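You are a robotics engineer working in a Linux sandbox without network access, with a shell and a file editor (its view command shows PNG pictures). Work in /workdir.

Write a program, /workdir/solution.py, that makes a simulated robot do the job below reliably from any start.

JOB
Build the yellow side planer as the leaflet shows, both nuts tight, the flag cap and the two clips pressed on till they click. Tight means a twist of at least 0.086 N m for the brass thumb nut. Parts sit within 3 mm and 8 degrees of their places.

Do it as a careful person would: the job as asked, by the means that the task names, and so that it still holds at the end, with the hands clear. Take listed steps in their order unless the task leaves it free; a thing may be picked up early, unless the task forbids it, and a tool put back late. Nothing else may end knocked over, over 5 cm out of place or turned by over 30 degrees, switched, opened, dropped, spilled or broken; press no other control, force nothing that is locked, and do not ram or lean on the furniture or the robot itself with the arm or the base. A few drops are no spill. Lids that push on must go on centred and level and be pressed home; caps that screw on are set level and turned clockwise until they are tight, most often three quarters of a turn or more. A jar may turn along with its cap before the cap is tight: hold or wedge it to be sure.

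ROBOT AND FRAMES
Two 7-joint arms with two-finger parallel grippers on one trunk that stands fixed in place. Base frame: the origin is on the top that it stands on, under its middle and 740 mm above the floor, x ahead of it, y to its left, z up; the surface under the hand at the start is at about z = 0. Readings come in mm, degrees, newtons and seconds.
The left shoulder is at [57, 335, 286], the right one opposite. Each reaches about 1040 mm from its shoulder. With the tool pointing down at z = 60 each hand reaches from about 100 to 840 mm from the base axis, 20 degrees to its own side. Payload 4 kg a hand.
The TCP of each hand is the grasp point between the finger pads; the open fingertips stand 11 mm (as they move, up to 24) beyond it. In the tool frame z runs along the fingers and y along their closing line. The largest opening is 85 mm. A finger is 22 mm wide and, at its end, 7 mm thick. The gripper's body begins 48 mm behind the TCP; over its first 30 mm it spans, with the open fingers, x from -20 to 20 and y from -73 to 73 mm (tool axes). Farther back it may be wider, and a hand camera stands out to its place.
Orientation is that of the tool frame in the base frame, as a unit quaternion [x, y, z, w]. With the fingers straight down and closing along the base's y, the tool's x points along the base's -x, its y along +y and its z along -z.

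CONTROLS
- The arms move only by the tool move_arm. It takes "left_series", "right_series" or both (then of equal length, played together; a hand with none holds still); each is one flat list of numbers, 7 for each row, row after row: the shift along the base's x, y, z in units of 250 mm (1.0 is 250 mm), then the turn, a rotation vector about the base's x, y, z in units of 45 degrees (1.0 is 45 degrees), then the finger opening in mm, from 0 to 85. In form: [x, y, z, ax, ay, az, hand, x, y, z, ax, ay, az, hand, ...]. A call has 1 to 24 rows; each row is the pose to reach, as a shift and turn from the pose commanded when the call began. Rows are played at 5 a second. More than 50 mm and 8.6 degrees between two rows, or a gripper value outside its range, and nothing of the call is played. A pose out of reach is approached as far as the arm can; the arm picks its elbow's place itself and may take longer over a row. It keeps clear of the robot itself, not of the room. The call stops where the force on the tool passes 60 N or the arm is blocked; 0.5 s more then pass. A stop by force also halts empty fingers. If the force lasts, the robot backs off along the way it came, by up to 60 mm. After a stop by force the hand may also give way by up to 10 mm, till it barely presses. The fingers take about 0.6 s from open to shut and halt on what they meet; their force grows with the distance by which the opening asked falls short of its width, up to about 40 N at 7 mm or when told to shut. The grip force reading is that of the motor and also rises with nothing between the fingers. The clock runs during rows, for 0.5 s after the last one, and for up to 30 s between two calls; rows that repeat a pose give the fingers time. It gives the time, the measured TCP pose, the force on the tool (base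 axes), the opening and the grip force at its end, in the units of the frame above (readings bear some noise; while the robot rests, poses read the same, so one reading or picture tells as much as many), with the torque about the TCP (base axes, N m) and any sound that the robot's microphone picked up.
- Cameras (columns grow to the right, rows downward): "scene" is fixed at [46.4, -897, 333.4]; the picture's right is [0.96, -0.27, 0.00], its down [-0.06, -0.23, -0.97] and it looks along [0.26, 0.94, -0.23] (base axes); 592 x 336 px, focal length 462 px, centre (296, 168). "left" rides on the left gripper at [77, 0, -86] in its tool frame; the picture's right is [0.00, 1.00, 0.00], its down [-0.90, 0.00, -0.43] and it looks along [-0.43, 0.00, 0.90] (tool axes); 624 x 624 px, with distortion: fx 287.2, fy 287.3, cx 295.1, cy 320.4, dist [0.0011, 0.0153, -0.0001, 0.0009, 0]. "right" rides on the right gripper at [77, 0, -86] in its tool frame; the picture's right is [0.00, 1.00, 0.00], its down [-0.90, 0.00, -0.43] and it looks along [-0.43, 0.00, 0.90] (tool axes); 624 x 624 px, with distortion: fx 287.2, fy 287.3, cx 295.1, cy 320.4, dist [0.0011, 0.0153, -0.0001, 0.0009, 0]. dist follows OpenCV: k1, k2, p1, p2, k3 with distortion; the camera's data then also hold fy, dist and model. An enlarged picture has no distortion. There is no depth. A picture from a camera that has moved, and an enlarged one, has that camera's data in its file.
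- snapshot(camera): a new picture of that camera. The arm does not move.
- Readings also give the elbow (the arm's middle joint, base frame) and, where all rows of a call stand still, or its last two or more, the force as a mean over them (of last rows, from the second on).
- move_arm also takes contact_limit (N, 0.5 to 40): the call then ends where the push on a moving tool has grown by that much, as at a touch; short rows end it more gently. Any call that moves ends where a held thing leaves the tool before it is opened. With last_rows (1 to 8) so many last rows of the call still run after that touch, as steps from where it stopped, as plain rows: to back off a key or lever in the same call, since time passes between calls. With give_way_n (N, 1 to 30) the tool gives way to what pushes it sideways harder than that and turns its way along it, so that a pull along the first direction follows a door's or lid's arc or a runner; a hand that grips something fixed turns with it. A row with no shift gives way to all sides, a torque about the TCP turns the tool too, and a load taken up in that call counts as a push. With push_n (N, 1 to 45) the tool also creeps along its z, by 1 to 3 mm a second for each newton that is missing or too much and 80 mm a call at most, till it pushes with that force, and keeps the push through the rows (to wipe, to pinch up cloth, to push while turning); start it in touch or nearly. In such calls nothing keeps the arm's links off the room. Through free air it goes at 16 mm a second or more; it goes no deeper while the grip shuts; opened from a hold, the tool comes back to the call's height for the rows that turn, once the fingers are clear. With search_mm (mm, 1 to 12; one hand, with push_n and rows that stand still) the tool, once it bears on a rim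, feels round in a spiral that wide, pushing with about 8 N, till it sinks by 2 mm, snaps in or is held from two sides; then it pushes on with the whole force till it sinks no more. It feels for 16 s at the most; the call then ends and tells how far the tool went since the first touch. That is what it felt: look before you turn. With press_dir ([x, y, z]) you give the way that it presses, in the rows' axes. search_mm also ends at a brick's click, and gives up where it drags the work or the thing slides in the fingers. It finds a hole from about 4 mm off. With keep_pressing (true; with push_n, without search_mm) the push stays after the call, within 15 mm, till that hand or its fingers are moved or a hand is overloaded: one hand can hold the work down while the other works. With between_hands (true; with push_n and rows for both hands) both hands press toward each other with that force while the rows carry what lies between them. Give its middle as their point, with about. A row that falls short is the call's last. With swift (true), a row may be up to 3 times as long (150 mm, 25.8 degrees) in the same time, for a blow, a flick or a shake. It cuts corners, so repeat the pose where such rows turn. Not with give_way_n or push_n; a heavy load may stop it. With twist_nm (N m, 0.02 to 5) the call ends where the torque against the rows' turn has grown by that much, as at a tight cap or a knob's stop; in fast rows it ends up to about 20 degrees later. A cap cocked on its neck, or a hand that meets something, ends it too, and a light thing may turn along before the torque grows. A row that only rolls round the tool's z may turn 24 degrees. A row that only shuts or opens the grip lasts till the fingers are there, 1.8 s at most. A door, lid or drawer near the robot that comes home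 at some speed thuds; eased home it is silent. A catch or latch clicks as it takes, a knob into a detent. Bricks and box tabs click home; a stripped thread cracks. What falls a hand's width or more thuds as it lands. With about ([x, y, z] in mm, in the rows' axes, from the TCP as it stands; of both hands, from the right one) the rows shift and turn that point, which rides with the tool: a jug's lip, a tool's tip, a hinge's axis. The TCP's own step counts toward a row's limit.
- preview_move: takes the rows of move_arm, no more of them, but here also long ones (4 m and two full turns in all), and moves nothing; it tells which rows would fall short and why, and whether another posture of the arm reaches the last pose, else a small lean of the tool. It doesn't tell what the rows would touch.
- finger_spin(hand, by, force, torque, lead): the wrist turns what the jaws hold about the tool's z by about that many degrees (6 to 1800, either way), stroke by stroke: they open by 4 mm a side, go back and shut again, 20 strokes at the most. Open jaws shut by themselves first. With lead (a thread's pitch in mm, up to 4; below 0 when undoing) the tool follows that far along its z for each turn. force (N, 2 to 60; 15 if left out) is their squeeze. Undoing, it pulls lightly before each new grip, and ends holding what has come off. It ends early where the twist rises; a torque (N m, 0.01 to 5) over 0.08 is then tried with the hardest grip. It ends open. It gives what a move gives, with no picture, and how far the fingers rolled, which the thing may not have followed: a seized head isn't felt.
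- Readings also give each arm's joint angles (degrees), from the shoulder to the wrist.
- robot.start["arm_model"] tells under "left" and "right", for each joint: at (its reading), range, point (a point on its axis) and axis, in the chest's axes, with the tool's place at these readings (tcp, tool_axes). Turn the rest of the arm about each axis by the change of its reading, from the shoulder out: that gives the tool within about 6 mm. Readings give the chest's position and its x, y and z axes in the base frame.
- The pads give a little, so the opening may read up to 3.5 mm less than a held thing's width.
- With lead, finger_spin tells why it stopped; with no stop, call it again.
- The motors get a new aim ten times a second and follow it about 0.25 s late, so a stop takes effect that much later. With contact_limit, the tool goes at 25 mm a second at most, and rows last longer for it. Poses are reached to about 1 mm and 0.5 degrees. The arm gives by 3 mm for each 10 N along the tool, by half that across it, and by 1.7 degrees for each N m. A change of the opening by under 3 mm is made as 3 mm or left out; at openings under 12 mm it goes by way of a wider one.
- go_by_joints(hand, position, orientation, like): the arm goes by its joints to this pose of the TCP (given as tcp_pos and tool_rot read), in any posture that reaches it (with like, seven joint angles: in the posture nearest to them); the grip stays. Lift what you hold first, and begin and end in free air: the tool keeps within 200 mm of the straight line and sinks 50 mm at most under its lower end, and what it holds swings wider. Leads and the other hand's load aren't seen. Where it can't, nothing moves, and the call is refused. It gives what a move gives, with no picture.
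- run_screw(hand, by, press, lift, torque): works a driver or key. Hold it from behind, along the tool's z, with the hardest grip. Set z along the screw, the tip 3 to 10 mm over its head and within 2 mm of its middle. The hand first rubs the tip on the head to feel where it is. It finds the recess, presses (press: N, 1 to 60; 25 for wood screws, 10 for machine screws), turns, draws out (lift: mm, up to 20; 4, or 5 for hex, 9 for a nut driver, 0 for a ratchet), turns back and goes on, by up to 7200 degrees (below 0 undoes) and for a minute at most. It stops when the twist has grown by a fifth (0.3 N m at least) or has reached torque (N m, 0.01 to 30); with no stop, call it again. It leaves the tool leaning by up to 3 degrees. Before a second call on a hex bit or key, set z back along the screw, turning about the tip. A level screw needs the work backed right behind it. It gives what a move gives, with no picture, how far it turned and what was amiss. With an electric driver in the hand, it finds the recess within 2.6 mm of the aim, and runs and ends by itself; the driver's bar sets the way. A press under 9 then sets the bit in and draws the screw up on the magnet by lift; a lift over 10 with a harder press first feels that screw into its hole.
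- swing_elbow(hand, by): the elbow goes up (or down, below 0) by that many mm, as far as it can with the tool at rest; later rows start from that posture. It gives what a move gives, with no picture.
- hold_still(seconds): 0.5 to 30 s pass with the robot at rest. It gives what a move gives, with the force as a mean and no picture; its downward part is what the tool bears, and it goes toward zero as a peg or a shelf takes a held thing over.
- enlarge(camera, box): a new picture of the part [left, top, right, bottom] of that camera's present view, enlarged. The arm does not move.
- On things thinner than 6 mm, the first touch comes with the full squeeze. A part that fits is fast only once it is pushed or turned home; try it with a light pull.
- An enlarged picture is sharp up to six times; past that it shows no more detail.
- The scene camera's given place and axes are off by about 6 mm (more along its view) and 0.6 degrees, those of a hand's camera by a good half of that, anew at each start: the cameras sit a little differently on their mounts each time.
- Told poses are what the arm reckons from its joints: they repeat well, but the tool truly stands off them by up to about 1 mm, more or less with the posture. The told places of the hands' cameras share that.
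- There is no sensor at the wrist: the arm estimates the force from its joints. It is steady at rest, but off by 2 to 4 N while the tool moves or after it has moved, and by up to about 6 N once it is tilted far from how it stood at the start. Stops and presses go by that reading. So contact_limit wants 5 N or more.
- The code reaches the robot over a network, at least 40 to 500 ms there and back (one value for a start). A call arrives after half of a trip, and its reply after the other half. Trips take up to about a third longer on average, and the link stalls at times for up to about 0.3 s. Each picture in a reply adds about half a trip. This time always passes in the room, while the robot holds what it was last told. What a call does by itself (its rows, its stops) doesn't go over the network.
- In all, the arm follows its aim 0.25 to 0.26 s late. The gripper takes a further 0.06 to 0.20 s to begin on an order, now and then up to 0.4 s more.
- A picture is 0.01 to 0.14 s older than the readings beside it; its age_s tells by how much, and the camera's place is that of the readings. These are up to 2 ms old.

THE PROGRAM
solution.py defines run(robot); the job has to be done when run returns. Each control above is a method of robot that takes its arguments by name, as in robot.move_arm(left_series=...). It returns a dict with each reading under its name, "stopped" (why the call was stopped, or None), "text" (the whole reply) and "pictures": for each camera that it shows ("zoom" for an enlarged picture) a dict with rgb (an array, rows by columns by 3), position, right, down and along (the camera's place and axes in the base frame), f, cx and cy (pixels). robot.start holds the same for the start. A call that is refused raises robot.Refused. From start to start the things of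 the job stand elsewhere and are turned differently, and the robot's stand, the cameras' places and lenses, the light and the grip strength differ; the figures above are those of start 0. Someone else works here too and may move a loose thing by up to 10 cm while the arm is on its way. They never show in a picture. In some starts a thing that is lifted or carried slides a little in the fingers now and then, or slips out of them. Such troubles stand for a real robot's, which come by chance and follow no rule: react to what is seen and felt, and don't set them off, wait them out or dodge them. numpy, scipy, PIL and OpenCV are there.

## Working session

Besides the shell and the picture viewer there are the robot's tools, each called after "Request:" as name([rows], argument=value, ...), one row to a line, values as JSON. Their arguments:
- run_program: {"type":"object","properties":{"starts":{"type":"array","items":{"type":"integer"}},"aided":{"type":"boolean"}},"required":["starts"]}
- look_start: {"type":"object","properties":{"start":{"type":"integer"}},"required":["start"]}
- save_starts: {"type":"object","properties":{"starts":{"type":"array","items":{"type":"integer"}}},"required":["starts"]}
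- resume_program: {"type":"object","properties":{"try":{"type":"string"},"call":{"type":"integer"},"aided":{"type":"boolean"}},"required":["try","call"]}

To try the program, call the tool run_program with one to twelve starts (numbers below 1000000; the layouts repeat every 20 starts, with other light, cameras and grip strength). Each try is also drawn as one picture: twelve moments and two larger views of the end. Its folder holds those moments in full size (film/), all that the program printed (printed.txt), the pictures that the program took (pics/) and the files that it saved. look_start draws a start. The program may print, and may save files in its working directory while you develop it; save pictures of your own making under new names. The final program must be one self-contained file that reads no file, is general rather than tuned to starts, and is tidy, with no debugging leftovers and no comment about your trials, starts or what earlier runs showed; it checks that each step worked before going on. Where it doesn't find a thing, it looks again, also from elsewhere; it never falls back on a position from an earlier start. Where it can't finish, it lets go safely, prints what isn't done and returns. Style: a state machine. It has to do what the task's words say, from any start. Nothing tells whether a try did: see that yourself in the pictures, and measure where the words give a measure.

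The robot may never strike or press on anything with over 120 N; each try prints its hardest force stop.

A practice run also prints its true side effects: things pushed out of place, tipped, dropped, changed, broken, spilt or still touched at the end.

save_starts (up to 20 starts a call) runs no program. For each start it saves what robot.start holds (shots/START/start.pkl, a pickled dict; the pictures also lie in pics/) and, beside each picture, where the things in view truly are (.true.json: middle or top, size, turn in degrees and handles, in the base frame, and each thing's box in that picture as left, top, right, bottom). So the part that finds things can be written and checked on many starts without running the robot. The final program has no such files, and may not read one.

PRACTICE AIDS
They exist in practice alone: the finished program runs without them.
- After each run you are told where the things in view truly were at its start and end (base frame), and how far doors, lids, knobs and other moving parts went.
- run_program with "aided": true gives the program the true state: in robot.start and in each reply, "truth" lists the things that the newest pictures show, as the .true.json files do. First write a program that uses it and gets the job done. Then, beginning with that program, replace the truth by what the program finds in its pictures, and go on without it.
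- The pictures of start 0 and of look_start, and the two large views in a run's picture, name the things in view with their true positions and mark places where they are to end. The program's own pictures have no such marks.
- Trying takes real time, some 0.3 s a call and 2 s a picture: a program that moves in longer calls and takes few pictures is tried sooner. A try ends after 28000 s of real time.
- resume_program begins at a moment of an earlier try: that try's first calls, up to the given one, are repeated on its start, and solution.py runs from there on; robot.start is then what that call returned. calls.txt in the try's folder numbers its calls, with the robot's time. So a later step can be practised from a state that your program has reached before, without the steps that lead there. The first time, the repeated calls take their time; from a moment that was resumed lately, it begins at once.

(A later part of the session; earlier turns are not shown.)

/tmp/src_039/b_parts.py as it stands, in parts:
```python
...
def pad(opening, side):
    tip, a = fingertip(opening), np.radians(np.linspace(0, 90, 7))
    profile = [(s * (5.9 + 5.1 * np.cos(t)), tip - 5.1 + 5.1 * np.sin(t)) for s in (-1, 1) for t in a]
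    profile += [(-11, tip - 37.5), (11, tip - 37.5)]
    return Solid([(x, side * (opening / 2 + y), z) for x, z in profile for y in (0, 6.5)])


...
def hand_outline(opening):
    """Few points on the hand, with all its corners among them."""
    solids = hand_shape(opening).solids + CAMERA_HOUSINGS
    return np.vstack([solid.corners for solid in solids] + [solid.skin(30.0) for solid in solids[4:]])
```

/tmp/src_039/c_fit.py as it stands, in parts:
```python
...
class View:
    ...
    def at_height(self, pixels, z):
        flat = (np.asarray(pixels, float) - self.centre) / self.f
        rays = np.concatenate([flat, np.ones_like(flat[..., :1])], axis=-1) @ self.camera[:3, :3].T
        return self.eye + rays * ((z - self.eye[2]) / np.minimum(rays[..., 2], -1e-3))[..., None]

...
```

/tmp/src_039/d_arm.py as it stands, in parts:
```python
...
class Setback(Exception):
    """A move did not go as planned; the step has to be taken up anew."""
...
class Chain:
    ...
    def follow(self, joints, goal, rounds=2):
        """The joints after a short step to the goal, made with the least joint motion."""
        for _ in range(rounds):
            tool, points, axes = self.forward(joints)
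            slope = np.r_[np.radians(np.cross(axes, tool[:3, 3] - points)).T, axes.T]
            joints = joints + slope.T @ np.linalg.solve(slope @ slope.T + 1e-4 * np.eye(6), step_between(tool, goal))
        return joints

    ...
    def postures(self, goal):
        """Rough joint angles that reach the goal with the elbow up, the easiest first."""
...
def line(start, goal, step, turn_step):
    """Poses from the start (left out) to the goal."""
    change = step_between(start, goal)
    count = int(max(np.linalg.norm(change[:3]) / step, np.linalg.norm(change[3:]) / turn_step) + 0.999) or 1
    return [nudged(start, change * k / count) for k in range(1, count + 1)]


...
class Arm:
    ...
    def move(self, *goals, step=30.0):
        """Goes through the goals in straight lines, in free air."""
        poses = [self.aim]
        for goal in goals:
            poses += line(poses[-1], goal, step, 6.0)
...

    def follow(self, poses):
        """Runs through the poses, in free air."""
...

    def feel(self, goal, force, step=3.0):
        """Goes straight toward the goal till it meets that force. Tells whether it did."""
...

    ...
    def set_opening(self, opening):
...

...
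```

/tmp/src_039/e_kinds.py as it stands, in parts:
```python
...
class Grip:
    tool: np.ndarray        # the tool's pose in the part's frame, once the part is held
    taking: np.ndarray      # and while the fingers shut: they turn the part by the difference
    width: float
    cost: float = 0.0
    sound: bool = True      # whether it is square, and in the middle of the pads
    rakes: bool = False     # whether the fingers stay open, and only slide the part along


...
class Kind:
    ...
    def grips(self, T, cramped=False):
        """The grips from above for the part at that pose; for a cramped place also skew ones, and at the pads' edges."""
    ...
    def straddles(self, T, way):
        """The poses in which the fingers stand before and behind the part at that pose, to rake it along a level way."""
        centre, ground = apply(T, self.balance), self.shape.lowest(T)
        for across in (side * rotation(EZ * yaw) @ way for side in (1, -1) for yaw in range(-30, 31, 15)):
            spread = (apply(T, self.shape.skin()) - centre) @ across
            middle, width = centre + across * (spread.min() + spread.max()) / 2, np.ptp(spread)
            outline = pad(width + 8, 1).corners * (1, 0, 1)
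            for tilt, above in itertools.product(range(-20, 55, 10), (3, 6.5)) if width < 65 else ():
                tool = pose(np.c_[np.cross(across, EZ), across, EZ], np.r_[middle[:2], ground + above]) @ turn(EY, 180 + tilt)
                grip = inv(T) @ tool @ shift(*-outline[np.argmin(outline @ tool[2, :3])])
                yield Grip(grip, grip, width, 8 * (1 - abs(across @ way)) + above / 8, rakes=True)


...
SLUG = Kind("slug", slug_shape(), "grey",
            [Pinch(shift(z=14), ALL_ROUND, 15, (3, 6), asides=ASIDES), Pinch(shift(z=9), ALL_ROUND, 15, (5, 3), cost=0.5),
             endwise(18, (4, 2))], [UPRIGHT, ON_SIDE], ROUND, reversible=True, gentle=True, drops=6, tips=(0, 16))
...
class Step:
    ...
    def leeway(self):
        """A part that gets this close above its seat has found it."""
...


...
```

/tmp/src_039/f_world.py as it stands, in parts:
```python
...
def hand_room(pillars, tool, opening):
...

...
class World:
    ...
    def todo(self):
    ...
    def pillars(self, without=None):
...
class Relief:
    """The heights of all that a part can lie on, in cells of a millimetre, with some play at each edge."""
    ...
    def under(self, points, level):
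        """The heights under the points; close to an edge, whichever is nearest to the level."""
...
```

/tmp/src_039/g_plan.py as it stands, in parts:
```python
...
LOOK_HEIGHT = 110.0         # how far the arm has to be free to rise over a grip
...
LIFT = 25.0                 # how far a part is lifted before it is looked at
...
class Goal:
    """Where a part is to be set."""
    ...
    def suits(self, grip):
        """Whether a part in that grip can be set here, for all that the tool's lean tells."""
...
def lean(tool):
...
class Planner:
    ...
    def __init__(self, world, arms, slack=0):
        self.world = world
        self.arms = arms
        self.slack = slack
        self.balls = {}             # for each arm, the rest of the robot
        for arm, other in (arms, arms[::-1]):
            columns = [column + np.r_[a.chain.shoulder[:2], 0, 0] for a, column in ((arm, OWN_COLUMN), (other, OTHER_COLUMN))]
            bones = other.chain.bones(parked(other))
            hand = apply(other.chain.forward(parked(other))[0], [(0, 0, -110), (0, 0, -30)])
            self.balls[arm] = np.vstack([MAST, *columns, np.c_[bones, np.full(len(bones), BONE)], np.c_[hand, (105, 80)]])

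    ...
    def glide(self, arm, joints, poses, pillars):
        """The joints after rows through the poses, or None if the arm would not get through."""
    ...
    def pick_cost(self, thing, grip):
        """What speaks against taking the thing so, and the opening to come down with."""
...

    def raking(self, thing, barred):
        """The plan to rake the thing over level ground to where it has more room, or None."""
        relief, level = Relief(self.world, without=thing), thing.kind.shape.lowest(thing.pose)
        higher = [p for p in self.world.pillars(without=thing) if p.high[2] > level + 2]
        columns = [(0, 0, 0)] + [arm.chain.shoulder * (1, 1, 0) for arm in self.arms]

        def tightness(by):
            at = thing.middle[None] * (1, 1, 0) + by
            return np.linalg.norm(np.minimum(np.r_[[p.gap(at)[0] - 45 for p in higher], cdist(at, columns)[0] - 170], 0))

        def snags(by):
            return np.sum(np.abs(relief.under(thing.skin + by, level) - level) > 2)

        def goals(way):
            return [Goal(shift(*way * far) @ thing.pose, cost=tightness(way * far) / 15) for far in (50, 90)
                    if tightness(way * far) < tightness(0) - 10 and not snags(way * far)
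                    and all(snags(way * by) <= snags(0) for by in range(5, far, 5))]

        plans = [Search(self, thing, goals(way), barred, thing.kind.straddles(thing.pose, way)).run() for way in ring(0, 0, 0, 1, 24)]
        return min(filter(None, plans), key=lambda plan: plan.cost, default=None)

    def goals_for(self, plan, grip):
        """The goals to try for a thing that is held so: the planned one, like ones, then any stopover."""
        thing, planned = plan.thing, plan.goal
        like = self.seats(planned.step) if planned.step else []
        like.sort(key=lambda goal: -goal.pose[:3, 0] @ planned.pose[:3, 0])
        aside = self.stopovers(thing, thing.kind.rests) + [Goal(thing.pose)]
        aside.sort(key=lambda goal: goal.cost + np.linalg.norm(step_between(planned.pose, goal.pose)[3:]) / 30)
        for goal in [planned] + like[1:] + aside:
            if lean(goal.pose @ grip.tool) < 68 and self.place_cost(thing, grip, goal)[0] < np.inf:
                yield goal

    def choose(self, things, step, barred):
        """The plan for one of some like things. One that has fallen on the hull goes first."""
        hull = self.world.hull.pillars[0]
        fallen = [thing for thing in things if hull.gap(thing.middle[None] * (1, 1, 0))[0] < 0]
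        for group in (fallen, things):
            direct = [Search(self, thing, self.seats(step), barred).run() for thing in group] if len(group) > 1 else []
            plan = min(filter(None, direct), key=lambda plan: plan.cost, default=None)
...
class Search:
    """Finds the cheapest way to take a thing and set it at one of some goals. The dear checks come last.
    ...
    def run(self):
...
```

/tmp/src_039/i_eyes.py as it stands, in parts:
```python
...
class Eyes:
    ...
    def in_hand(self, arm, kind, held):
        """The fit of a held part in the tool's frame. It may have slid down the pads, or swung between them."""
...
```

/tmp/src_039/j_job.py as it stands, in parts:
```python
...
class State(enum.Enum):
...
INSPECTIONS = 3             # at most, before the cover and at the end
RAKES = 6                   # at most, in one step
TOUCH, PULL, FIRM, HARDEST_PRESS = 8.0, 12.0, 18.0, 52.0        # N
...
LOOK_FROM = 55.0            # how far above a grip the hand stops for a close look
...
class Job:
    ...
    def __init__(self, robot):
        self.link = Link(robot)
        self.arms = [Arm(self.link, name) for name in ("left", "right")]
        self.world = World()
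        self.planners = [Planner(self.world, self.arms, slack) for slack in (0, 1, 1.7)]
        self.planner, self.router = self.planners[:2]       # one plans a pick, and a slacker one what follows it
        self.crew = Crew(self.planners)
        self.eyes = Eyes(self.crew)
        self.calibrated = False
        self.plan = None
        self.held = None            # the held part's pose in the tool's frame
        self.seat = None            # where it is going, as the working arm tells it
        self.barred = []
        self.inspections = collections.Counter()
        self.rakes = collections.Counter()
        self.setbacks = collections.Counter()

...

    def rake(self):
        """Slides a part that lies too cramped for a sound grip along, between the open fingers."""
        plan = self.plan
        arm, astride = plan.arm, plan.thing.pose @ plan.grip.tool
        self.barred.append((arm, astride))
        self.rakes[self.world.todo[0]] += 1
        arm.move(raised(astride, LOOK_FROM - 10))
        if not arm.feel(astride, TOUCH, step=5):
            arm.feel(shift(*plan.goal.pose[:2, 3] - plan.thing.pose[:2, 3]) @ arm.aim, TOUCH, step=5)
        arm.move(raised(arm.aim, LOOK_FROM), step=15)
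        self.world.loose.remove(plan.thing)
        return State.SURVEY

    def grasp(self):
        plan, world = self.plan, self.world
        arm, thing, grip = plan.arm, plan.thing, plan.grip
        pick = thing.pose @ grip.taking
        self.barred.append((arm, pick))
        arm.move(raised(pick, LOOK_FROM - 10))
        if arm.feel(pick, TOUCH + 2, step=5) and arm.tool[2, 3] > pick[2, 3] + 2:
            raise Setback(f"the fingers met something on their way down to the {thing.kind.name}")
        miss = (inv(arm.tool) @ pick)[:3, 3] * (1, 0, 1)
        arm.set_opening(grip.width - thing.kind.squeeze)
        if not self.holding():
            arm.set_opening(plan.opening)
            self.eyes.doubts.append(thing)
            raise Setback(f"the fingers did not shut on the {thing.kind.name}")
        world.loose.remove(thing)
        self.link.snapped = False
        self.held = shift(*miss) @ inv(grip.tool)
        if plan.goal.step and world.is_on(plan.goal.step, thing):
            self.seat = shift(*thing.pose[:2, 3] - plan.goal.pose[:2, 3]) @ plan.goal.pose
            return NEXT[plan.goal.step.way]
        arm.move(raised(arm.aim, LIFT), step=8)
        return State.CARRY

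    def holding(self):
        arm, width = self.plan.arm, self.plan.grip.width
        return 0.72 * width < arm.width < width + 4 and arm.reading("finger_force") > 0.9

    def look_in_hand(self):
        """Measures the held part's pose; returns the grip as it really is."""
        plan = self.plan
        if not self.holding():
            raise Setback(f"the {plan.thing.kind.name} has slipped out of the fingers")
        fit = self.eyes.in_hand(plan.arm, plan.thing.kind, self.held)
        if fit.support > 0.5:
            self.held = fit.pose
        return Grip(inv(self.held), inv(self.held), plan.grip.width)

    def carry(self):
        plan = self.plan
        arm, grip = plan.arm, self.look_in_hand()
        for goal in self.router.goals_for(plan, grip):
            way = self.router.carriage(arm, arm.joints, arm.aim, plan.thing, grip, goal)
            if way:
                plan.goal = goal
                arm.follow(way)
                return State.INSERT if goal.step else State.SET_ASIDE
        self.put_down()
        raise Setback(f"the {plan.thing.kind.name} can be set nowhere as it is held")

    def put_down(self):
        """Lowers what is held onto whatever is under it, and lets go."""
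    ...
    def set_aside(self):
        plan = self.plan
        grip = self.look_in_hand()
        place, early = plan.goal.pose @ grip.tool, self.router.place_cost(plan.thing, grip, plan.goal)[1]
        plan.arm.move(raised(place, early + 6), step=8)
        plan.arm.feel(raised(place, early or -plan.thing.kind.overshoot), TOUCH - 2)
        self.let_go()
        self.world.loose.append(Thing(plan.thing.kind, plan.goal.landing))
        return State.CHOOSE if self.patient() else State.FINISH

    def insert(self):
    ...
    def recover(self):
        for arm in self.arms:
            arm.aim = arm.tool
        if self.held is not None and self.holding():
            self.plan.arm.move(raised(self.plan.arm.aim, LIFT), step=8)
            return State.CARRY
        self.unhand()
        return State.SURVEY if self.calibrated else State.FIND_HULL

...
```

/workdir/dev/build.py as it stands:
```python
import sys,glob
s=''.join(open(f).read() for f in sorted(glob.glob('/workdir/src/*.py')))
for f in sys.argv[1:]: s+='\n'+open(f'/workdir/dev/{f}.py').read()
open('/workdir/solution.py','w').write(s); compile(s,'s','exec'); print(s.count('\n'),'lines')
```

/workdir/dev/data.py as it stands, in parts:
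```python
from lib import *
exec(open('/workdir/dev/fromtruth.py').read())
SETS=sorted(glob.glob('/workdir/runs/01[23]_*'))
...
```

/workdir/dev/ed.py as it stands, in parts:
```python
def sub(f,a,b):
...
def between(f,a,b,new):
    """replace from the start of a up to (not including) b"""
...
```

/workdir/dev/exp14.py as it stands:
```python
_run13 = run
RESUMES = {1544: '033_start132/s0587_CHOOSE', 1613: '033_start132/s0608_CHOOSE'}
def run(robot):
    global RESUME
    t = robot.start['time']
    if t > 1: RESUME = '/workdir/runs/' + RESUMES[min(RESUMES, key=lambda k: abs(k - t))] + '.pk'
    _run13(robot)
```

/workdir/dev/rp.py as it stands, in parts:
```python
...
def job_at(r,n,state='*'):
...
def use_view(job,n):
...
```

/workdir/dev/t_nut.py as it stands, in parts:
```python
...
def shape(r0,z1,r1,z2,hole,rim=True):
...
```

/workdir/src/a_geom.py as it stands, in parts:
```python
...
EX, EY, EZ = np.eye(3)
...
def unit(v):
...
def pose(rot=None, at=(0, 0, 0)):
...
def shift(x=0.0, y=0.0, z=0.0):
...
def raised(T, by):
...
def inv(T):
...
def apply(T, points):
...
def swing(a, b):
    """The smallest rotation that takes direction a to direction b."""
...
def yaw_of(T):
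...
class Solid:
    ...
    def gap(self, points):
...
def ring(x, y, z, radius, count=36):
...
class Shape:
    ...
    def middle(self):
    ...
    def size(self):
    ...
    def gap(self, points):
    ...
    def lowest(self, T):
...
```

```bash
cd /workdir && cat > /tmp/e1.py <<'E'
import sys; sys.path.insert(0,'/workdir/dev')
from ed import *
sub('src/e_kinds.py','''    rakes: bool = False     # whether the fingers stay open, and only slide the part along
''','''    rakes: bool = False     # whether the fingers only slide the part along
    draws: bool = False     # whether for that they come down short of it, at `taking`, and reach in to pinch it
''')
between('src/g_plan.py','    def raking(self, thing, barred):','    def goals_for','''    def raking(self, thing, barred):
        """The plan to slide the thing over level ground to where it has more room, or None."""
        relief, level = Relief(self.world, without=thing), thing.kind.shape.lowest(thing.pose)
        higher = [p for p in self.world.pillars(without=thing) if p.high[2] > level + 2]

        def tightness(by):
            at = thing.middle[None] * (1, 1, 0) + by
            return np.linalg.norm(np.minimum(np.r_[[p.gap(at)[0] - 45 for p in higher], cdist(at[:, :2], self.columns)[0] - 170], 0))

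        def snags(by):
            return np.sum(np.abs(relief.under(thing.skin + by, level) - level) > 2)

        def goals(way):
            return [Goal(shift(*way * far) @ thing.pose, cost=tightness(way * far) / 15) for far in (50, 90)
                    if tightness(way * far) < tightness(0) - 10 and not snags(way * far)
                    and all(snags(way * by) <= snags(0) for by in range(5, far, 5))]

        def best(grips_for):
            plans = [Search(self, thing, goals(way), barred, grips_for(way)).run() for way in ring(0, 0, 0, 1, 24)]
            return min(filter(None, plans), key=lambda plan: plan.cost, default=None)

        return best(functools.partial(thing.kind.straddles, thing.pose)) or best(functools.partial(self.draws, thing))

    def draws(self, thing, way):
        """The grips that reach in low, against a level way, for a thing at the foot of a column. None gets nearer to that than the thing."""
        def distance(points):
            return cdist(points[:, :2], self.columns).min()

        nearest, others = distance(thing.skin), self.world.pillars(without=thing)
        for grip in thing.kind.grips(thing.pose, cramped=True) if nearest < 90 else ():
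            tool = thing.pose @ grip.taking
            if lean(tool) > 42 and unit(tool[:3, 2] * (1, 1, 0)) @ way < -0.98:
                spare = distance(apply(tool, hand_outline(round(grip.width + 8)))) - min(nearest, 60)
                if spare > 0 and hand_room(others, tool, grip.width + 8) >= 0:
                    short = inv(thing.pose) @ shift(*way * 50) @ tool
                    yield Grip(grip.taking, short, grip.width, grip.cost + max(0.0, 4 - spare) / 2, rakes=True, draws=True)

''')
sub('src/g_plan.py','''        self.slack = slack
''','''        self.slack = slack
        self.columns = [(0, 0)] + [arm.chain.shoulder[:2] for arm in arms]
''')
between('src/j_job.py','    def rake(self):','    def grasp(self):','''    def rake(self):
        """Slides a part that lies too cramped for a sound grip along: between the open fingers or, from a column's foot, in a pinch."""
        plan = self.plan
        arm, thing, grip = plan.arm, plan.thing, plan.grip
        start = thing.pose @ grip.taking
        self.barred.append((arm, start))
        self.rakes[self.world.todo[0]] += 1
        arm.move(raised(start, LOOK_FROM - 10))
        if not arm.feel(start, TOUCH, step=5):
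            if grip.draws:
                arm.feel(thing.pose @ grip.tool, TOUCH - 2)
                arm.set_opening(grip.width - thing.kind.squeeze)
            arm.feel(shift(*plan.goal.pose[:2, 3] - thing.pose[:2, 3]) @ arm.aim, TOUCH, step=5)
            arm.set_opening(plan.opening)
        arm.move(raised(arm.aim, LOOK_FROM), step=15)
        self.world.loose.remove(thing)
        return State.SURVEY

''')
# the first look at a lifted part decides whether it is carried on
sub('src/j_job.py','''        arm.move(raised(arm.aim, LIFT), step=8)
        return State.CARRY

    def holding''','''        arm.move(raised(arm.aim, LIFT), step=8)
        if self.look_in_hand() < 0.48:
            self.put_down()
            raise Setback(f"the {thing.kind.name} did not hang in the fingers as planned")
        self.fumbles = 0
        return State.CARRY

    def holding''')
between('src/j_job.py','    def look_in_hand(self):','    def carry(self):','''    def look_in_hand(self):
        """Measures the held part's pose; returns how well the picture bears that out."""
        plan = self.plan
        if not self.holding():
            raise Setback(f"the {plan.thing.kind.name} has slipped out of the fingers")
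        fit = self.eyes.in_hand(plan.arm, plan.thing.kind, self.held)
        if fit.support > 0.6:
            self.held = fit.pose
        return fit.support

    @property
    def grip(self):
        """The grip as it was last seen."""
        return Grip(inv(self.held), inv(self.held), self.plan.grip.width)

''')
sub('src/j_job.py','arm, grip = plan.arm, self.look_in_hand()','arm, grip = plan.arm, self.grip')
sub('src/j_job.py','''        grip = self.look_in_hand()
        place, early =''','''        self.look_in_hand()
        grip = self.grip
        place, early =''')
sub('src/j_job.py','''            grip = self.look_in_hand()
            plan.goal.pose''','''            self.look_in_hand()
            grip = self.grip
            plan.goal.pose''')
sub('src/j_job.py','''            self.plan.arm.move(raised(self.plan.arm.aim, LIFT), step=8)
            return State.CARRY
''','''            self.fumbles += 1
            if self.fumbles >= FUMBLES:
                self.plan.goal = Goal(self.plan.thing.pose)
            self.plan.arm.move(raised(self.plan.arm.aim, LIFT), step=8)
            self.look_in_hand()
            return State.CARRY
''')
sub('src/j_job.py','''RAKES = 6 ''','''FUMBLES = 3                 # setbacks with one hold, after which the part is put back
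RAKES = 6 ''')
sub('src/j_job.py','''        self.barred = []
        self.inspections''','''        self.barred = []
        self.fumbles = 0
        self.inspections''')
E
python3 /tmp/e1.py && python3 dev/build.py && cat dev/data.py | head -12 && python3 dev/t_choose.py 040_start202:238
```

```text
2609 lines
from lib import *
exec(open('/workdir/dev/fromtruth.py').read())
SETS=sorted(glob.glob('/workdir/runs/01[23]_*'))
def loadd(d,n):
    p=pickle.load(open(f'{d}/v{n:04d}.pk','rb'));p['rgb']=cv2.imread(f'{d}/v{n:04d}.png')[...,::-1].copy()
    v=View(p,p['camera'],[(hand_shape(round(p['width'],1)),p['tool'])],p['tool']);v.info=p;v.tag=n
    return v
def survey(d): return pickle.load(open(d+'/survey.pk','rb'))
040_start202 238
  SETBACK the slug lies where no hand can take it 115s
```

```bash
cd /workdir && cat > dev/t_col.py <<'E'
from rp import *
np.set_printoptions(precision=1,suppress=True)
job=job_at('040_start202',238,'CHOOSE')
w=job.world; th=[t for t in w.loose if t.kind is SLUG][0]
P=job.planners[1]
dist=lambda pts: cdist(pts[:,:2],P.columns).min()
print(dist(th.skin))
rows=[]
for g in SLUG.grips(th.pose,True):
    T=th.pose@g.taking
    if lean(T)>42:
        rows.append((dist(apply(T,hand_outline(round(g.width+8)))),lean(T),hand_room(w.pillars(without=th),T,g.width+8),g.cost,g.width,yaw_of(pose(swing(EX,-T[:3,2]*(1,1,0))))))
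rows.sort(reverse=True)
print(np.array(rows[:25]))
for way in ring(0,0,0,1,24):
    gs=list(P.draws(th,way))
    if gs: print(way,len(gs))
E
python3 dev/t_col.py
```

```text
45.752226821908934
[[  53.1   46.2  -10.4    2.8   15.   -75.1]
 [  52.6   49.4  -11.3    2.8   15.  -110.1]
 [  52.5   55.1  -11.2    2.8   15.   -86.5]
 [  52.5   52.2  -11.5    2.8   15.   -82.1]
 [  52.4   50.7   -8.7    2.8   15.   -97.5]
 [  52.4   45.    -9.7    2.8   15.  -108.7]
 [  52.3   46.9   -7.1    2.8   15.   -94.2]
 [  52.    47.7  -10.1    2.8   15.   -84. ]
 [  51.8   43.1   -6.6    2.8   15.   -98.2]
 [  51.8   53.   -11.7    2.8   15.  -108.7]
 [  51.7   46.2  -11.8    2.5   15.   -75.1]
 [  51.6   54.4   -8.8    2.8   15.   -97.7]
 [  51.2   49.4  -12.7    2.5   15.  -110.1]
 [  51.    45.   -11.1    2.5   15.  -108.7]
 [  50.9   52.2  -12.7    2.5   15.   -82.1]
 [  50.9   50.7  -10.     2.5   15.   -97.5]
 [  50.9   46.2   -8.4    2.4   15.   -75.1]
 [  50.9   55.1  -12.3    2.5   15.   -86.5]
 [  50.8   46.9   -8.4    2.5   15.   -94.2]
 [  50.7   55.1   -8.8    2.4   15.   -86.5]
 [  50.6   49.4   -9.3    2.4   15.  -110.1]
 [  50.6   52.2   -9.2    2.4   15.   -82.1]
 [  50.5   50.7   -6.4    2.4   15.   -97.5]
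 [  50.5   47.7  -11.4    2.5   15.   -84. ]
 [  50.5   43.1   -8.1    2.5   15.   -98.2]]
```

```bash
cd /workdir && sed -i 's/^print(np.array(rows\[:25\]))/print(np.array([r for r in rows if r[2]>-1.5][:25]))/' dev/t_col.py && python3 dev/t_col.py
```

```text
45.752226821908934
[[  46.8   46.9   -1.2    1.8   15.   -94.2]
 [  46.    43.1   -1.2    1.8   15.   -98.2]
 [  44.9   55.1   -0.8    2.4   15.   -86.5]
 [  44.2   50.7    1.3    2.4   15.   -97.5]
 [  44.1   54.4    1.8    2.4   15.   -97.7]
 [  43.4   46.9    2.4    2.4   15.   -94.2]
 [  43.2   55.1    1.6    2.8   15.   -86.5]
 [  43.1   47.7   -0.9    2.4   15.   -84. ]
 [  43.    45.    -1.     2.4   15.  -108.7]
 [  42.6   50.7    0.     2.1   15.   -97.5]
 [  42.5   45.    -0.8    0.8   15.  -108.7]
 [  42.5   54.4    0.6    2.1   15.   -97.7]
 [  42.4   52.2    0.5    2.8   15.   -82.1]
 [  42.4   43.1    2.3    2.4   15.   -98.2]
 [  42.3   54.4    4.     2.8   15.   -97.7]
 [  42.3   50.7    3.6    2.8   15.   -97.5]
 [  42.    46.9   -1.2    1.    15.   -94.2]
 [  42.    46.9    1.1    2.1   15.   -94.2]
 [  41.8   53.     0.3    2.8   15.  -108.7]
 [  41.7   49.4   -0.3    2.8   15.  -110.1]
 [  41.5   55.1    0.4    2.5   15.   -86.5]
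 [  41.5   46.2    0.2    2.8   15.   -75.1]
 [  41.4   46.9    4.     2.8   15.   -94.2]
 [  41.2   43.1   -1.2    1.    15.   -98.2]
 [  41.1   47.7    1.2    2.8   15.   -84. ]]
```

```bash
cd /workdir && cat > /tmp/e2.py <<'E'
import sys; sys.path.insert(0,'/workdir/dev')
from ed import *
between('src/g_plan.py','    def draws(self, thing, way):','    def goals_for','''    def draws(self, thing, way):
        """The grips that reach in low, against a level way, for a thing at the foot of a column, and stay farther from that than the thing."""
        def distance(points):
            return cdist(points[:, :2], self.columns).min()

        nearest, others = distance(thing.skin), self.world.pillars(without=thing)
        for grip in thing.kind.grips(thing.pose, cramped=True) if nearest < 90 else ():
            tool = thing.pose @ grip.taking
            if lean(tool) > 42 and unit(tool[:3, 2] * (1, 1, 0)) @ way < -0.98 and hand_room(others, tool, grip.width + 8) >= 0:
                back = max(0.0, min(nearest + 1, 60) - distance(apply(tool, hand_outline(round(grip.width + 8)))))
                inner, outer = (inv(thing.pose) @ shift(*way * by) @ tool for by in (back, 50))
                if back < 7:
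                    yield Grip(inner, outer, grip.width, grip.cost + back / 3, rakes=True, draws=True)

''')
E
python3 /tmp/e2.py && python3 dev/build.py && python3 dev/t_choose.py 040_start202:238
```

```text
2609 lines
040_start202 238
  SETBACK the slug lies where no hand can take it 121s
```

```bash
cd /workdir && cat > dev/t_col.py <<'E'
from rp import *
np.set_printoptions(precision=1,suppress=True)
job=job_at('040_start202',238,'CHOOSE')
w=job.world; th=[t for t in w.loose if t.kind is SLUG][0]
P=job.planners[1]
for way in ring(0,0,0,1,24):
    gs=sorted(P.draws(th,way),key=lambda g:g.cost)
    if gs: print(way,len(gs))
    for g in gs[:2]:
        T=th.pose@g.taking
        print('  cost',round(g.cost,1),'lean',round(lean(T)),'side',round(T[2,1],2),'pick',P.pick_cost(th,g),'suits',Goal(th.pose).suits(g))
        for arm in job.arms:
            for s,j in arm.chain.postures(T)[:3]:
                j=arm.chain.follow(j,T,4)
                print('     ',arm.name,round(s,1),'leeway',round(P.leeway(arm,j),1),'up',P.glide(arm,j,line(T,raised(T,LOOK_HEIGHT),25,5),w.pillars(th)) is not None)
E
python3 dev/t_col.py
```

```text
[-0.5 -0.9  0. ] 3
  cost 3.5 lean 53 side 0.0 pick (0.33273106949910064, 27.0) suits True
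      left 0.1 leeway -70.2 up False
      left 0.1 leeway -69.6 up False
      left 0.4 leeway -69.6 up False
      right 0.0 leeway -69.7 up False
      right 0.1 leeway -69.7 up False
      right 0.1 leeway -69.7 up False
  cost 4.4 lean 53 side 0.27 pick (1.0721102835656582, 23.0) suits False
      left 0.1 leeway -69.3 up False
      left 0.2 leeway -70.2 up False
      left 0.4 leeway -69.3 up False
      right 0.0 leeway -72.0 up False
      right 0.1 leeway -69.3 up False
      right 0.1 leeway -69.3 up False
[-0.3 -1.   0. ] 19
  cost 3.2 lean 51 side 0.07 pick (0.7031473334363064, 27.0) suits False
      left 0.1 leeway -81.1 up False
      left 0.1 leeway -44.4 up False
      left 0.4 leeway -77.1 up False
      right 0.0 leeway -32.8 up False
      right 0.1 leeway -71.9 up False
      right 0.1 leeway -42.5 up False
  cost 3.3 lean 54 side 0.02 pick (0.47055022344631403, 27.0) suits True
      left 0.1 leeway -73.3 up False
      left 0.1 leeway -43.1 up False
      left 0.4 leeway -64.5 up False
      right 0.0 leeway -41.0 up False
      right 0.1 leeway -69.1 up False
      right 0.1 leeway -41.0 up False
[-0. -1.  0.] 20
  cost 3.2 lean 51 side 0.07 pick (0.7031473334363053, 27.0) suits False
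      left 0.1 leeway -73.1 up False
      left 0.1 leeway -33.8 up False
      left 0.4 leeway -64.8 up False
      right 0.0 leeway -25.1 up False
      right 0.1 leeway -72.5 up False
      right 0.1 leeway -32.7 up False
  cost 3.3 lean 54 side 0.02 pick (0.4705502234463151, 27.0) suits True
      left 0.1 leeway -83.4 up False
      left 0.1 leeway -40.5 up False
      left 0.4 leeway -56.2 up False
      right 0.0 leeway -40.4 up False
      right 0.1 leeway -70.1 up False
      right 0.1 leeway -40.4 up False
[ 0.3 -1.   0. ] 3
  cost 4.2 lean 52 side -0.26 pick (1.007659198759999, 23.0) suits False
      left 0.1 leeway -5.4 up False
      left 0.2 leeway 5.2 up True
      left 0.4 leeway -67.2 up False
      right 0.0 leeway 5.2 up True
      right 0.1 leeway 5.2 up True
      right 0.1 leeway 0.9 up True
  cost 4.5 lean 46 side -0.29 pick (1.1041080024732965, 23.0) suits False
      left 0.1 leeway 26.6 up True
      left 0.1 leeway 26.6 up True
      left 0.4 leeway -56.4 up False
      right 0.0 leeway 26.6 up True
      right 0.1 leeway 26.6 up True
      right 0.1 leeway 26.6 up True
```

```bash
cd /workdir && cat > /tmp/e3.py <<'E'
import sys; sys.path.insert(0,'/workdir/dev')
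from ed import *
sub('src/g_plan.py','for grip in thing.kind.grips(thing.pose, cramped=True) if nearest < 90 else ():','for grip in thing.kind.straddles(thing.pose, np.cross(EZ, way)) if nearest < 90 else ():')
sub('src/g_plan.py','''                if back < 7:
''','''                if back < 9:
''')
E
python3 /tmp/e3.py && python3 dev/build.py && python3 dev/t_choose.py 040_start202:238
```

```text
2609 lines
040_start202 238
   slug [ 72.8 274.8   7.4] left slack 0 c5.6 lean 50 w21/33 g0.5 sound True rakes True to [ 96.1 187.9   7.4] leeway 25.3 75s
   slug [ 96.1 187.9   7.4] right slack 0 c1.8 lean 10 w15/27 g0.6 sound True rakes False to [ 399.8 -120.7   25.5] leeway 29.5 13s
   slug [ 399.8 -120.7   25.5] right slack 0 c3.1 lean 30 w15/27 g0.0 sound True rakes False to [ 399.8 -120.7   28.5] leeway 42.0 3s
   slug [ 399.8 -120.7   27. ] right slack 0 c0.1 lean 0 w15/27 g0.0 sound True rakes False to [249.5 -30.5  31. ] leeway 42.0 1s
```

```bash
cd /workdir && ls runs/040_start201/s018* && grep "^18[4-9] " runs/040_start201/calls.txt | cut -c1-60 && python3 - <<'E'
s=open('dev/exp14.py').read()
import re
s=re.sub(r"RESUMES = .*","RESUMES = {654: '040_start202/s0238_CHOOSE', 363: '040_start201/s0185_GRASP'}",s)
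open('dev/exp14.py','w').write(s)
E
python3 dev/build.py debug dbg2 exp14
```

```text
runs/040_start201/s0180_APPROACH.pk
runs/040_start201/s0180_CHOOSE.pk
runs/040_start201/s0185_GRASP.pk
runs/040_start201/s0189_CARRY.pk
184 363.2 s move_arm
185 363.3 s enlarge
186 364.8 s move_arm
187 367.1 s move_arm
188 368.2 s move_arm
189 369.6 s move_arm
2756 lines
```

Request:
resume_program(try="040_start202", call=238)

```text
start 202: the program ran to its end; ended at 1952 s after 498 calls; force stops 0; side effects: none; picture: runs/043_start202/film.png
truly, at the start (base frame, mm): ballast slug middle [316.0, 235.0, 27.0], turned 55.0 degrees; ballast slug middle [135.0, 206.0, 9.0], turned -176.0 degrees; ballast slug middle [121.0, 242.0, 9.0], turned 23.0 degrees; ballast slug middle [117.0, 209.0, 9.0], turned 3.0 degrees; short foam float middle [129.0, 122.0, 9.0], turned -163.0 degrees; long foam float middle [286.0, 148.0, 27.0], turned 113.0 degrees; planer cover middle [405.0, 155.0, 33.0], turned -90.0 degrees; tow arm middle [446.0, -279.0, 48.0], turned -91.0 degrees; tail bracket middle [450.0, -396.0, 34.0], turned -37.0 degrees; strike flag middle [327.0, -344.0, 31.0], turned -180.0 degrees; red release clip middle [134.0, -161.0, 7.0], turned -106.0 degrees; blue release clip middle [176.0, -424.0, 25.0], turned -132.0 degrees; brass thumb nut middle [374.0, -200.0, 25.0], turned 14.0 degrees; brass thumb nut middle [112.0, -255.0, 7.0], turned 137.0 degrees; flag cap middle [179.0, -239.0, 24.0], turned 109.0 degrees; planer leaflet middle [575.0, -90.0, 133.0], turned -90.0 degrees
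truly, at the end (base frame, mm): ballast slug middle [250.0, -180.0, 31.0], turned 53.0 degrees; ballast slug middle [249.0, -130.0, 31.0], turned -176.0 degrees; ballast slug middle [248.0, -30.0, 31.0], turned 10.0 degrees; ballast slug middle [249.0, -80.0, 31.0], turned 2.0 degrees; short foam float middle [293.0, -24.0, 31.0], turned 90.0 degrees; long foam float middle [293.0, -127.0, 31.0], turned 91.0 degrees; planer cover middle [280.0, -90.0, 47.0], turned -89.0 degrees; tow arm middle [292.0, -42.0, 74.0], turned -87.0 degrees; tail bracket middle [294.0, -180.0, 60.0], turned -90.0 degrees; strike flag middle [342.0, -128.0, 48.0], turned -89.0 degrees; red release clip middle [291.0, -22.0, 116.0], turned -90.0 degrees; blue release clip middle [294.0, -162.0, 88.0], turned -90.0 degrees; brass thumb nut middle [293.0, -60.0, 57.0], turned 2.0 degrees; brass thumb nut middle [294.0, -198.0, 57.0], turned 171.0 degrees; flag cap middle [288.0, -110.0, 60.0], turned 110.0 degrees
== NO PLAN slug 35s
== RAKE left c5.6 lean 50 by [ 23.3 -86.9] 39s
GRASP: the left arm was stopped: stopped in row 3 (left hand): the held thing left the tool; the commanded pose is now the measured one
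CARRY: the right arm was stopped: stopped in row 7 (right hand): the held thing left the tool; the commanded pose is now the measured one
The planer is built.
calls 736 pics 149 real 2506s cpu 210s
```

Request:
resume_program(try="040_start201", call=185)

```text
start 201: the program ran to its end; ended at 1330 s after 269 calls; force stops 0; side effects: none; picture: runs/044_start201/film.png
truly, at the start (base frame, mm): ballast slug middle [319.0, 222.0, 27.0], turned -146.0 degrees; ballast slug middle [382.0, 238.0, 27.0], turned 179.0 degrees; ballast slug middle [272.0, 219.0, 27.0], turned -54.0 degrees; ballast slug middle [387.0, 270.0, 27.0], turned 113.0 degrees; short foam float middle [335.0, 350.0, 27.0], turned -90.0 degrees; long foam float middle [167.0, 275.0, 9.0], turned -108.0 degrees; planer cover middle [455.0, 255.0, 33.0], turned -90.0 degrees; tow arm middle [465.0, -63.0, 48.0], turned 58.0 degrees; tail bracket middle [509.0, -350.0, 34.0], turned 93.0 degrees; strike flag middle [377.0, -244.0, 31.0], turned -180.0 degrees; red release clip middle [198.0, -248.0, 18.0], turned -97.0 degrees; blue release clip middle [167.0, -292.0, 7.0], turned -87.0 degrees; brass thumb nut middle [415.0, 44.0, 25.0], turned 72.0 degrees; brass thumb nut middle [195.0, -57.0, 7.0], turned -10.0 degrees; flag cap middle [200.0, -132.0, 6.0], turned -107.0 degrees; planer leaflet middle [627.0, 0.0, 133.0], turned -89.0 degrees
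truly, at the end (base frame, mm): ballast slug middle [298.0, 20.0, 31.0], turned -143.0 degrees; ballast slug middle [299.0, -80.0, 31.0], turned -174.0 degrees; ballast slug middle [298.0, 69.0, 31.0], turned -54.0 degrees; ballast slug middle [299.0, -30.0, 31.0], turned 112.0 degrees; short foam float middle [342.0, 75.0, 31.0], turned -89.0 degrees; long foam float middle [343.0, -27.0, 31.0], turned -89.0 degrees; planer cover middle [330.0, 10.0, 47.0], turned -89.0 degrees; tow arm middle [342.0, 59.0, 74.0], turned -90.0 degrees; tail bracket middle [344.0, -80.0, 60.0], turned -90.0 degrees; strike flag middle [390.0, -229.0, 24.0], turned 168.0 degrees; red release clip middle [197.0, -248.0, 18.0], turned -97.0 degrees; blue release clip middle [167.0, -292.0, 7.0], turned -87.0 degrees; brass thumb nut middle [342.0, 40.0, 57.0], turned 61.0 degrees; brass thumb nut middle [344.0, -98.0, 57.0], turned -17.0 degrees; flag cap middle [200.0, -132.0, 6.0], turned -107.0 degrees
solution.py:314: RuntimeWarning: invalid value encountered in sqrt
  return float(np.sqrt(57.15 ** 2 - (opening / 2 - 5.2) ** 2) - 33.0)
GRASP: the cover did not hang in the fingers as planned
CARRY: the right arm was stopped: stopped in row 4 (right hand): the held thing left the tool; the commanded pose is now the measured one
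ValueError: Points cannot contain NaN
CHOOSE: Points cannot contain NaN
ValueError: Points cannot contain NaN
CHOOSE: Points cannot contain NaN
ValueError: Points cannot contain NaN
CHOOSE: Points cannot contain NaN
ValueError: Points cannot contain NaN
CHOOSE: Points cannot contain NaN
ValueError: Points cannot contain NaN
CHOOSE: Points cannot contain NaN
ValueError: Points cannot contain NaN
CHOOSE: Points cannot contain NaN
ValueError: Points cannot contain NaN
CHOOSE: Points cannot contain NaN
ValueError: Points cannot contain NaN
CHOOSE: Points cannot contain NaN
ValueError: Points cannot contain NaN
CHOOSE: Points cannot contain NaN
ValueError: Points cannot contain NaN
CHOOSE: Points cannot contain NaN
Not done: flag, flag cap, red clip, blue clip
calls 454 pics 71 real 1706s cpu 34s
```

```bash
cd /workdir && n=$(grep -n "== flag" runs/044_start201/log.txt | head -1 | cut -d: -f1); sed -n "$n,$((n+42))p" runs/044_start201/log.txt | grep -v "go_by_" | cut -c1-170; grep -A14 Traceback runs/044_start201/log.txt | head -3; grep -n "id#.* flag\[" runs/044_start201/log.txt | head -5
```

```text
== flag[ 376.4 -243.8   29.7] up[-0.  0.  1.] r c0.6 lean 1/0 w16/28 g0.2   0s
[APPROACH #367 t955]
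  #368 t957 move_a3 l  p[344.5 -97.7 217.5] F[-0.8  2.6 -1.5] M[-0.47, -0.13, -0.06] w27.1 g0.1  
  #371 t969 move_a5 r  p[ 394.9 -190.8  109.4] F[ 0.2 -0.2  0.3] M[0.0, 0.03, 0.19] w27.6 g0.1  
   confirm#372 flag[ 376.7 -243.4   29.2] up[-0.  0.  1.] s0.93 f0.82 v1.00 w2.21 d[ 0.3  0.4 -0.2  0.4 -0.   0. ]
[GRASP #372 t969]
  #373 t971 move_a1 r  p[ 394.9 -189.8  100.1] F[ 1.4 -0.8  0.4] M[0.05, 0.22, 0.16] w27.6 g0.0  
  #374 t973 move_a9 r {'contact_limit': 10.0} p[ 394.9 -190.    54.8] F[0.8 0.2 0.2] M[-0.07, 0.22, 0.15] w27.6 g0.1  
   feel#374 free d[-0.1  0.2  0.2 -0.1 -0.1  0. ] F[0.8 0.2 0.2]
  #375 t974 move_a1 r  p[ 395.  -190.    54.8] F[0.7 0.4 0.6] M[-0.09, 0.2, 0.15] w16.1 g37.5  
  #376 t975 move_a4 r  p[ 395.1 -190.3   80.2] F[ 0.7 -0.3 -1.5] M[0.05, 0.12, -0.11] w16.1 g37.7  
   inhand#377 d[-0.1  0.   0.1 -0.2  0.2  0. ] s0.98 n332 w16.1 0.1s
[CARRY #377 t975]
  #378 t977 move_a24 r  p[ 393.3 -180.9  127.2] F[ 1.3 -0.2  0.1] M[0.07, 0.12, 0.01] w0.0 g30.2  stopped in row 4 (right hand): the held thing left the tool; the command
CARRY: the right arm was stopped: stopped in row 4 (right hand): the held thing left the tool; the commanded pose is now the measured one
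[RECOVER #378 t977]
  #379 t978 move_a1 r  p[ 393.2 -181.   127. ] F[ 1.  -0.1  0.1] M[0.04, 0.14, 0.0] w24.0 g0.1  
[SURVEY #379 t978]
  #380 t979 move_a3 r  p[ 392.9 -180.9  216.7] F[ 1.2 -0.1 -0.9] M[-0.08, 0.3, 0.05] w24.0 g0.0  
  #383 t995 move_a2 l  p[284.9 150.1 396.1] F[-0.2  2.2 -0.9] M[-0.35, -0.04, -0.13] w85.2 g0.2  
   base#384 d[ 0.4 -0.5 -0.6 -0.  -0.1 -0. ] s0.96/0.96 n397
  #388 t1014 move_a2 r  p[ 285.2 -279.8  395.9] F[ 1.  -0.6  0.7] M[0.08, 0.1, 0.09] w85.2 g0.0  
   id#390 flag[ 391.  -229.3   22.3] up[0.  0.1 1. ] s0.95 f0.92 v1.00 w2.19 0.4s
   surveyed; missing {} clutter 1
[CHOOSE #390 t1014]
== flag[ 391.  -229.3   22.3] up[0.  0.1 1. ] r c3.5 lean 14/15 w16/40 g2.0 VIA [423.8 333.2  18. ] up[0. 0. 1.] skew 1s
Traceback (most recent call last):
  File "solution.py", line 2722, in w
    try: return orig(self)
                ~~~~^^^^^^
  File "solution.py", line 2266, in choose
    plan = next(filter(None, (self.router.raking(thing, self.barred) for thing in things)), plan)
  File "solution.py", line 2266, in <genexpr>
    plan = next(filter(None, (self.router.raking(thing, self.barred) for thing in things)), plan)
                              ~~~~~~~~~~~~~~~~~~^^^^^^^^^^^^^^^^^^^^
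  File "solution.py", line 2652, in w
    t0 = time.process_time(); r = orig(self, *a, **k); fn(self, r, time.process_time() - t0, *a, **k); return r
Traceback (most recent call last):
  File "solution.py", line 2722, in w
    try: return orig(self)
270:   id#390 flag[ 391.  -229.3   22.3] up[0.  0.1 1. ] s0.95 f0.92 v1.00 w2.19 0.4s
```

```bash
cd /workdir && python3 dev/m.py 600 2 044_start201:390,389r
```

```text
(no output)
```

View /workdir/v/m.jpg

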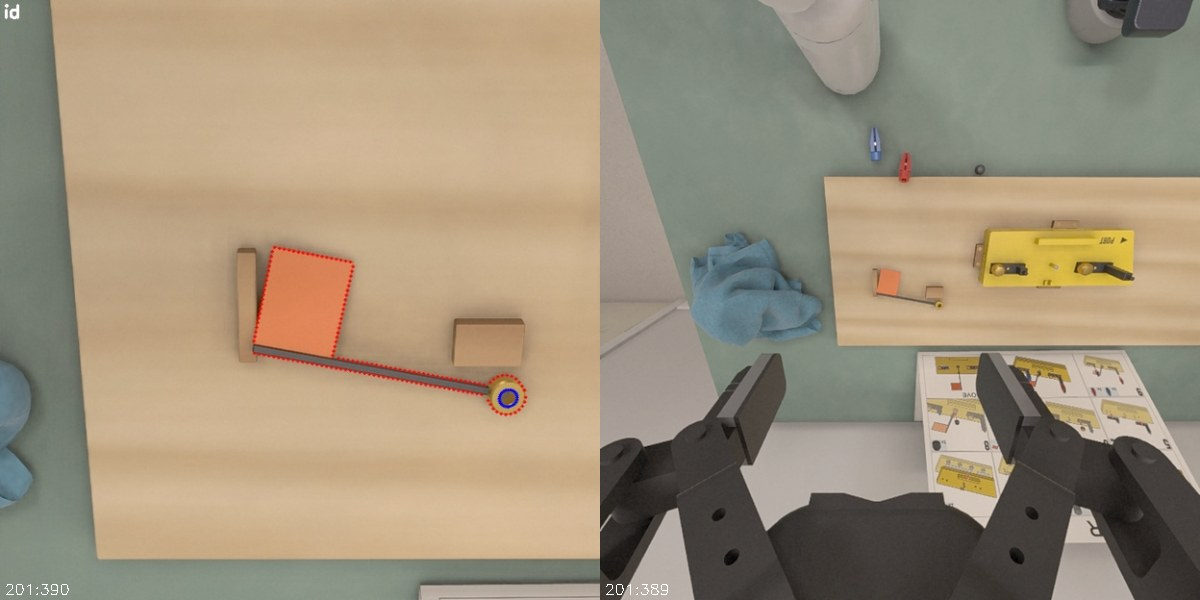

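```bash
cd /workdir && cat > /tmp/e4.py <<'E'
import sys; sys.path.insert(0,'/workdir/dev')
from ed import *
sub('src/e_kinds.py','''            outline = pad(width + 8, 1).corners * (1, 0, 1)
            for tilt, above in itertools.product(range(-20, 55, 10), (3, 6.5)) if width < 65 else ():
''','''            if width > 65:
                continue
            outline = pad(width + 8, 1).corners * (1, 0, 1)
            for tilt, above in itertools.product(range(-20, 55, 10), (3, 6.5)):
''')
E
python3 /tmp/e4.py && python3 dev/build.py && cp runs/040_start201/start0.pk runs/044_start201/ && cat > /tmp/b.py <<'E'
import sys; sys.path.insert(0,'/workdir/dev')
from rp import *
np.set_printoptions(precision=1,suppress=True)
job=job_at('044_start201',390,'CHOOSE'); arm,v=use_view(job,390)
k=v.size[0]/600
for px in [(238,249),(256,249),(238,361),(256,361),(454,325),(523,325),(454,365),(523,365)]:
    print(px,apply(inv(job.world.board),v.at_height(np.array(px)*k,26)))
E
python3 /tmp/b.py; python3 dev/t_choose.py 044_start201:390
```

```text
2611 lines
(238, 249) [  21.3 -308.2    8. ]
(256, 249) [  21.3 -300.7    8. ]
(238, 361) [  72.  -309.2    8. ]
(256, 361) [  72.1 -301.4    8. ]
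(454, 325) [  55.3 -216.     8. ]
(523, 325) [  55.4 -186.3    8. ]
(454, 365) [  74.  -214.8    8. ]
(523, 365) [  74.1 -184.7    8. ]
044_start201 390
   flag [ 391.  -229.3   22.3] right slack 0 c1.7 lean 0 w48/60 g1.1 sound True rakes True to [ 441.  -229.3   22.3] leeway 42.0 2s
   flag [ 441.  -229.3   22.3] right slack 0 c1.6 lean 6 w16/28 g0.2 sound True rakes False to [391.6 -27.5  48.8] leeway 42.0 0s
```

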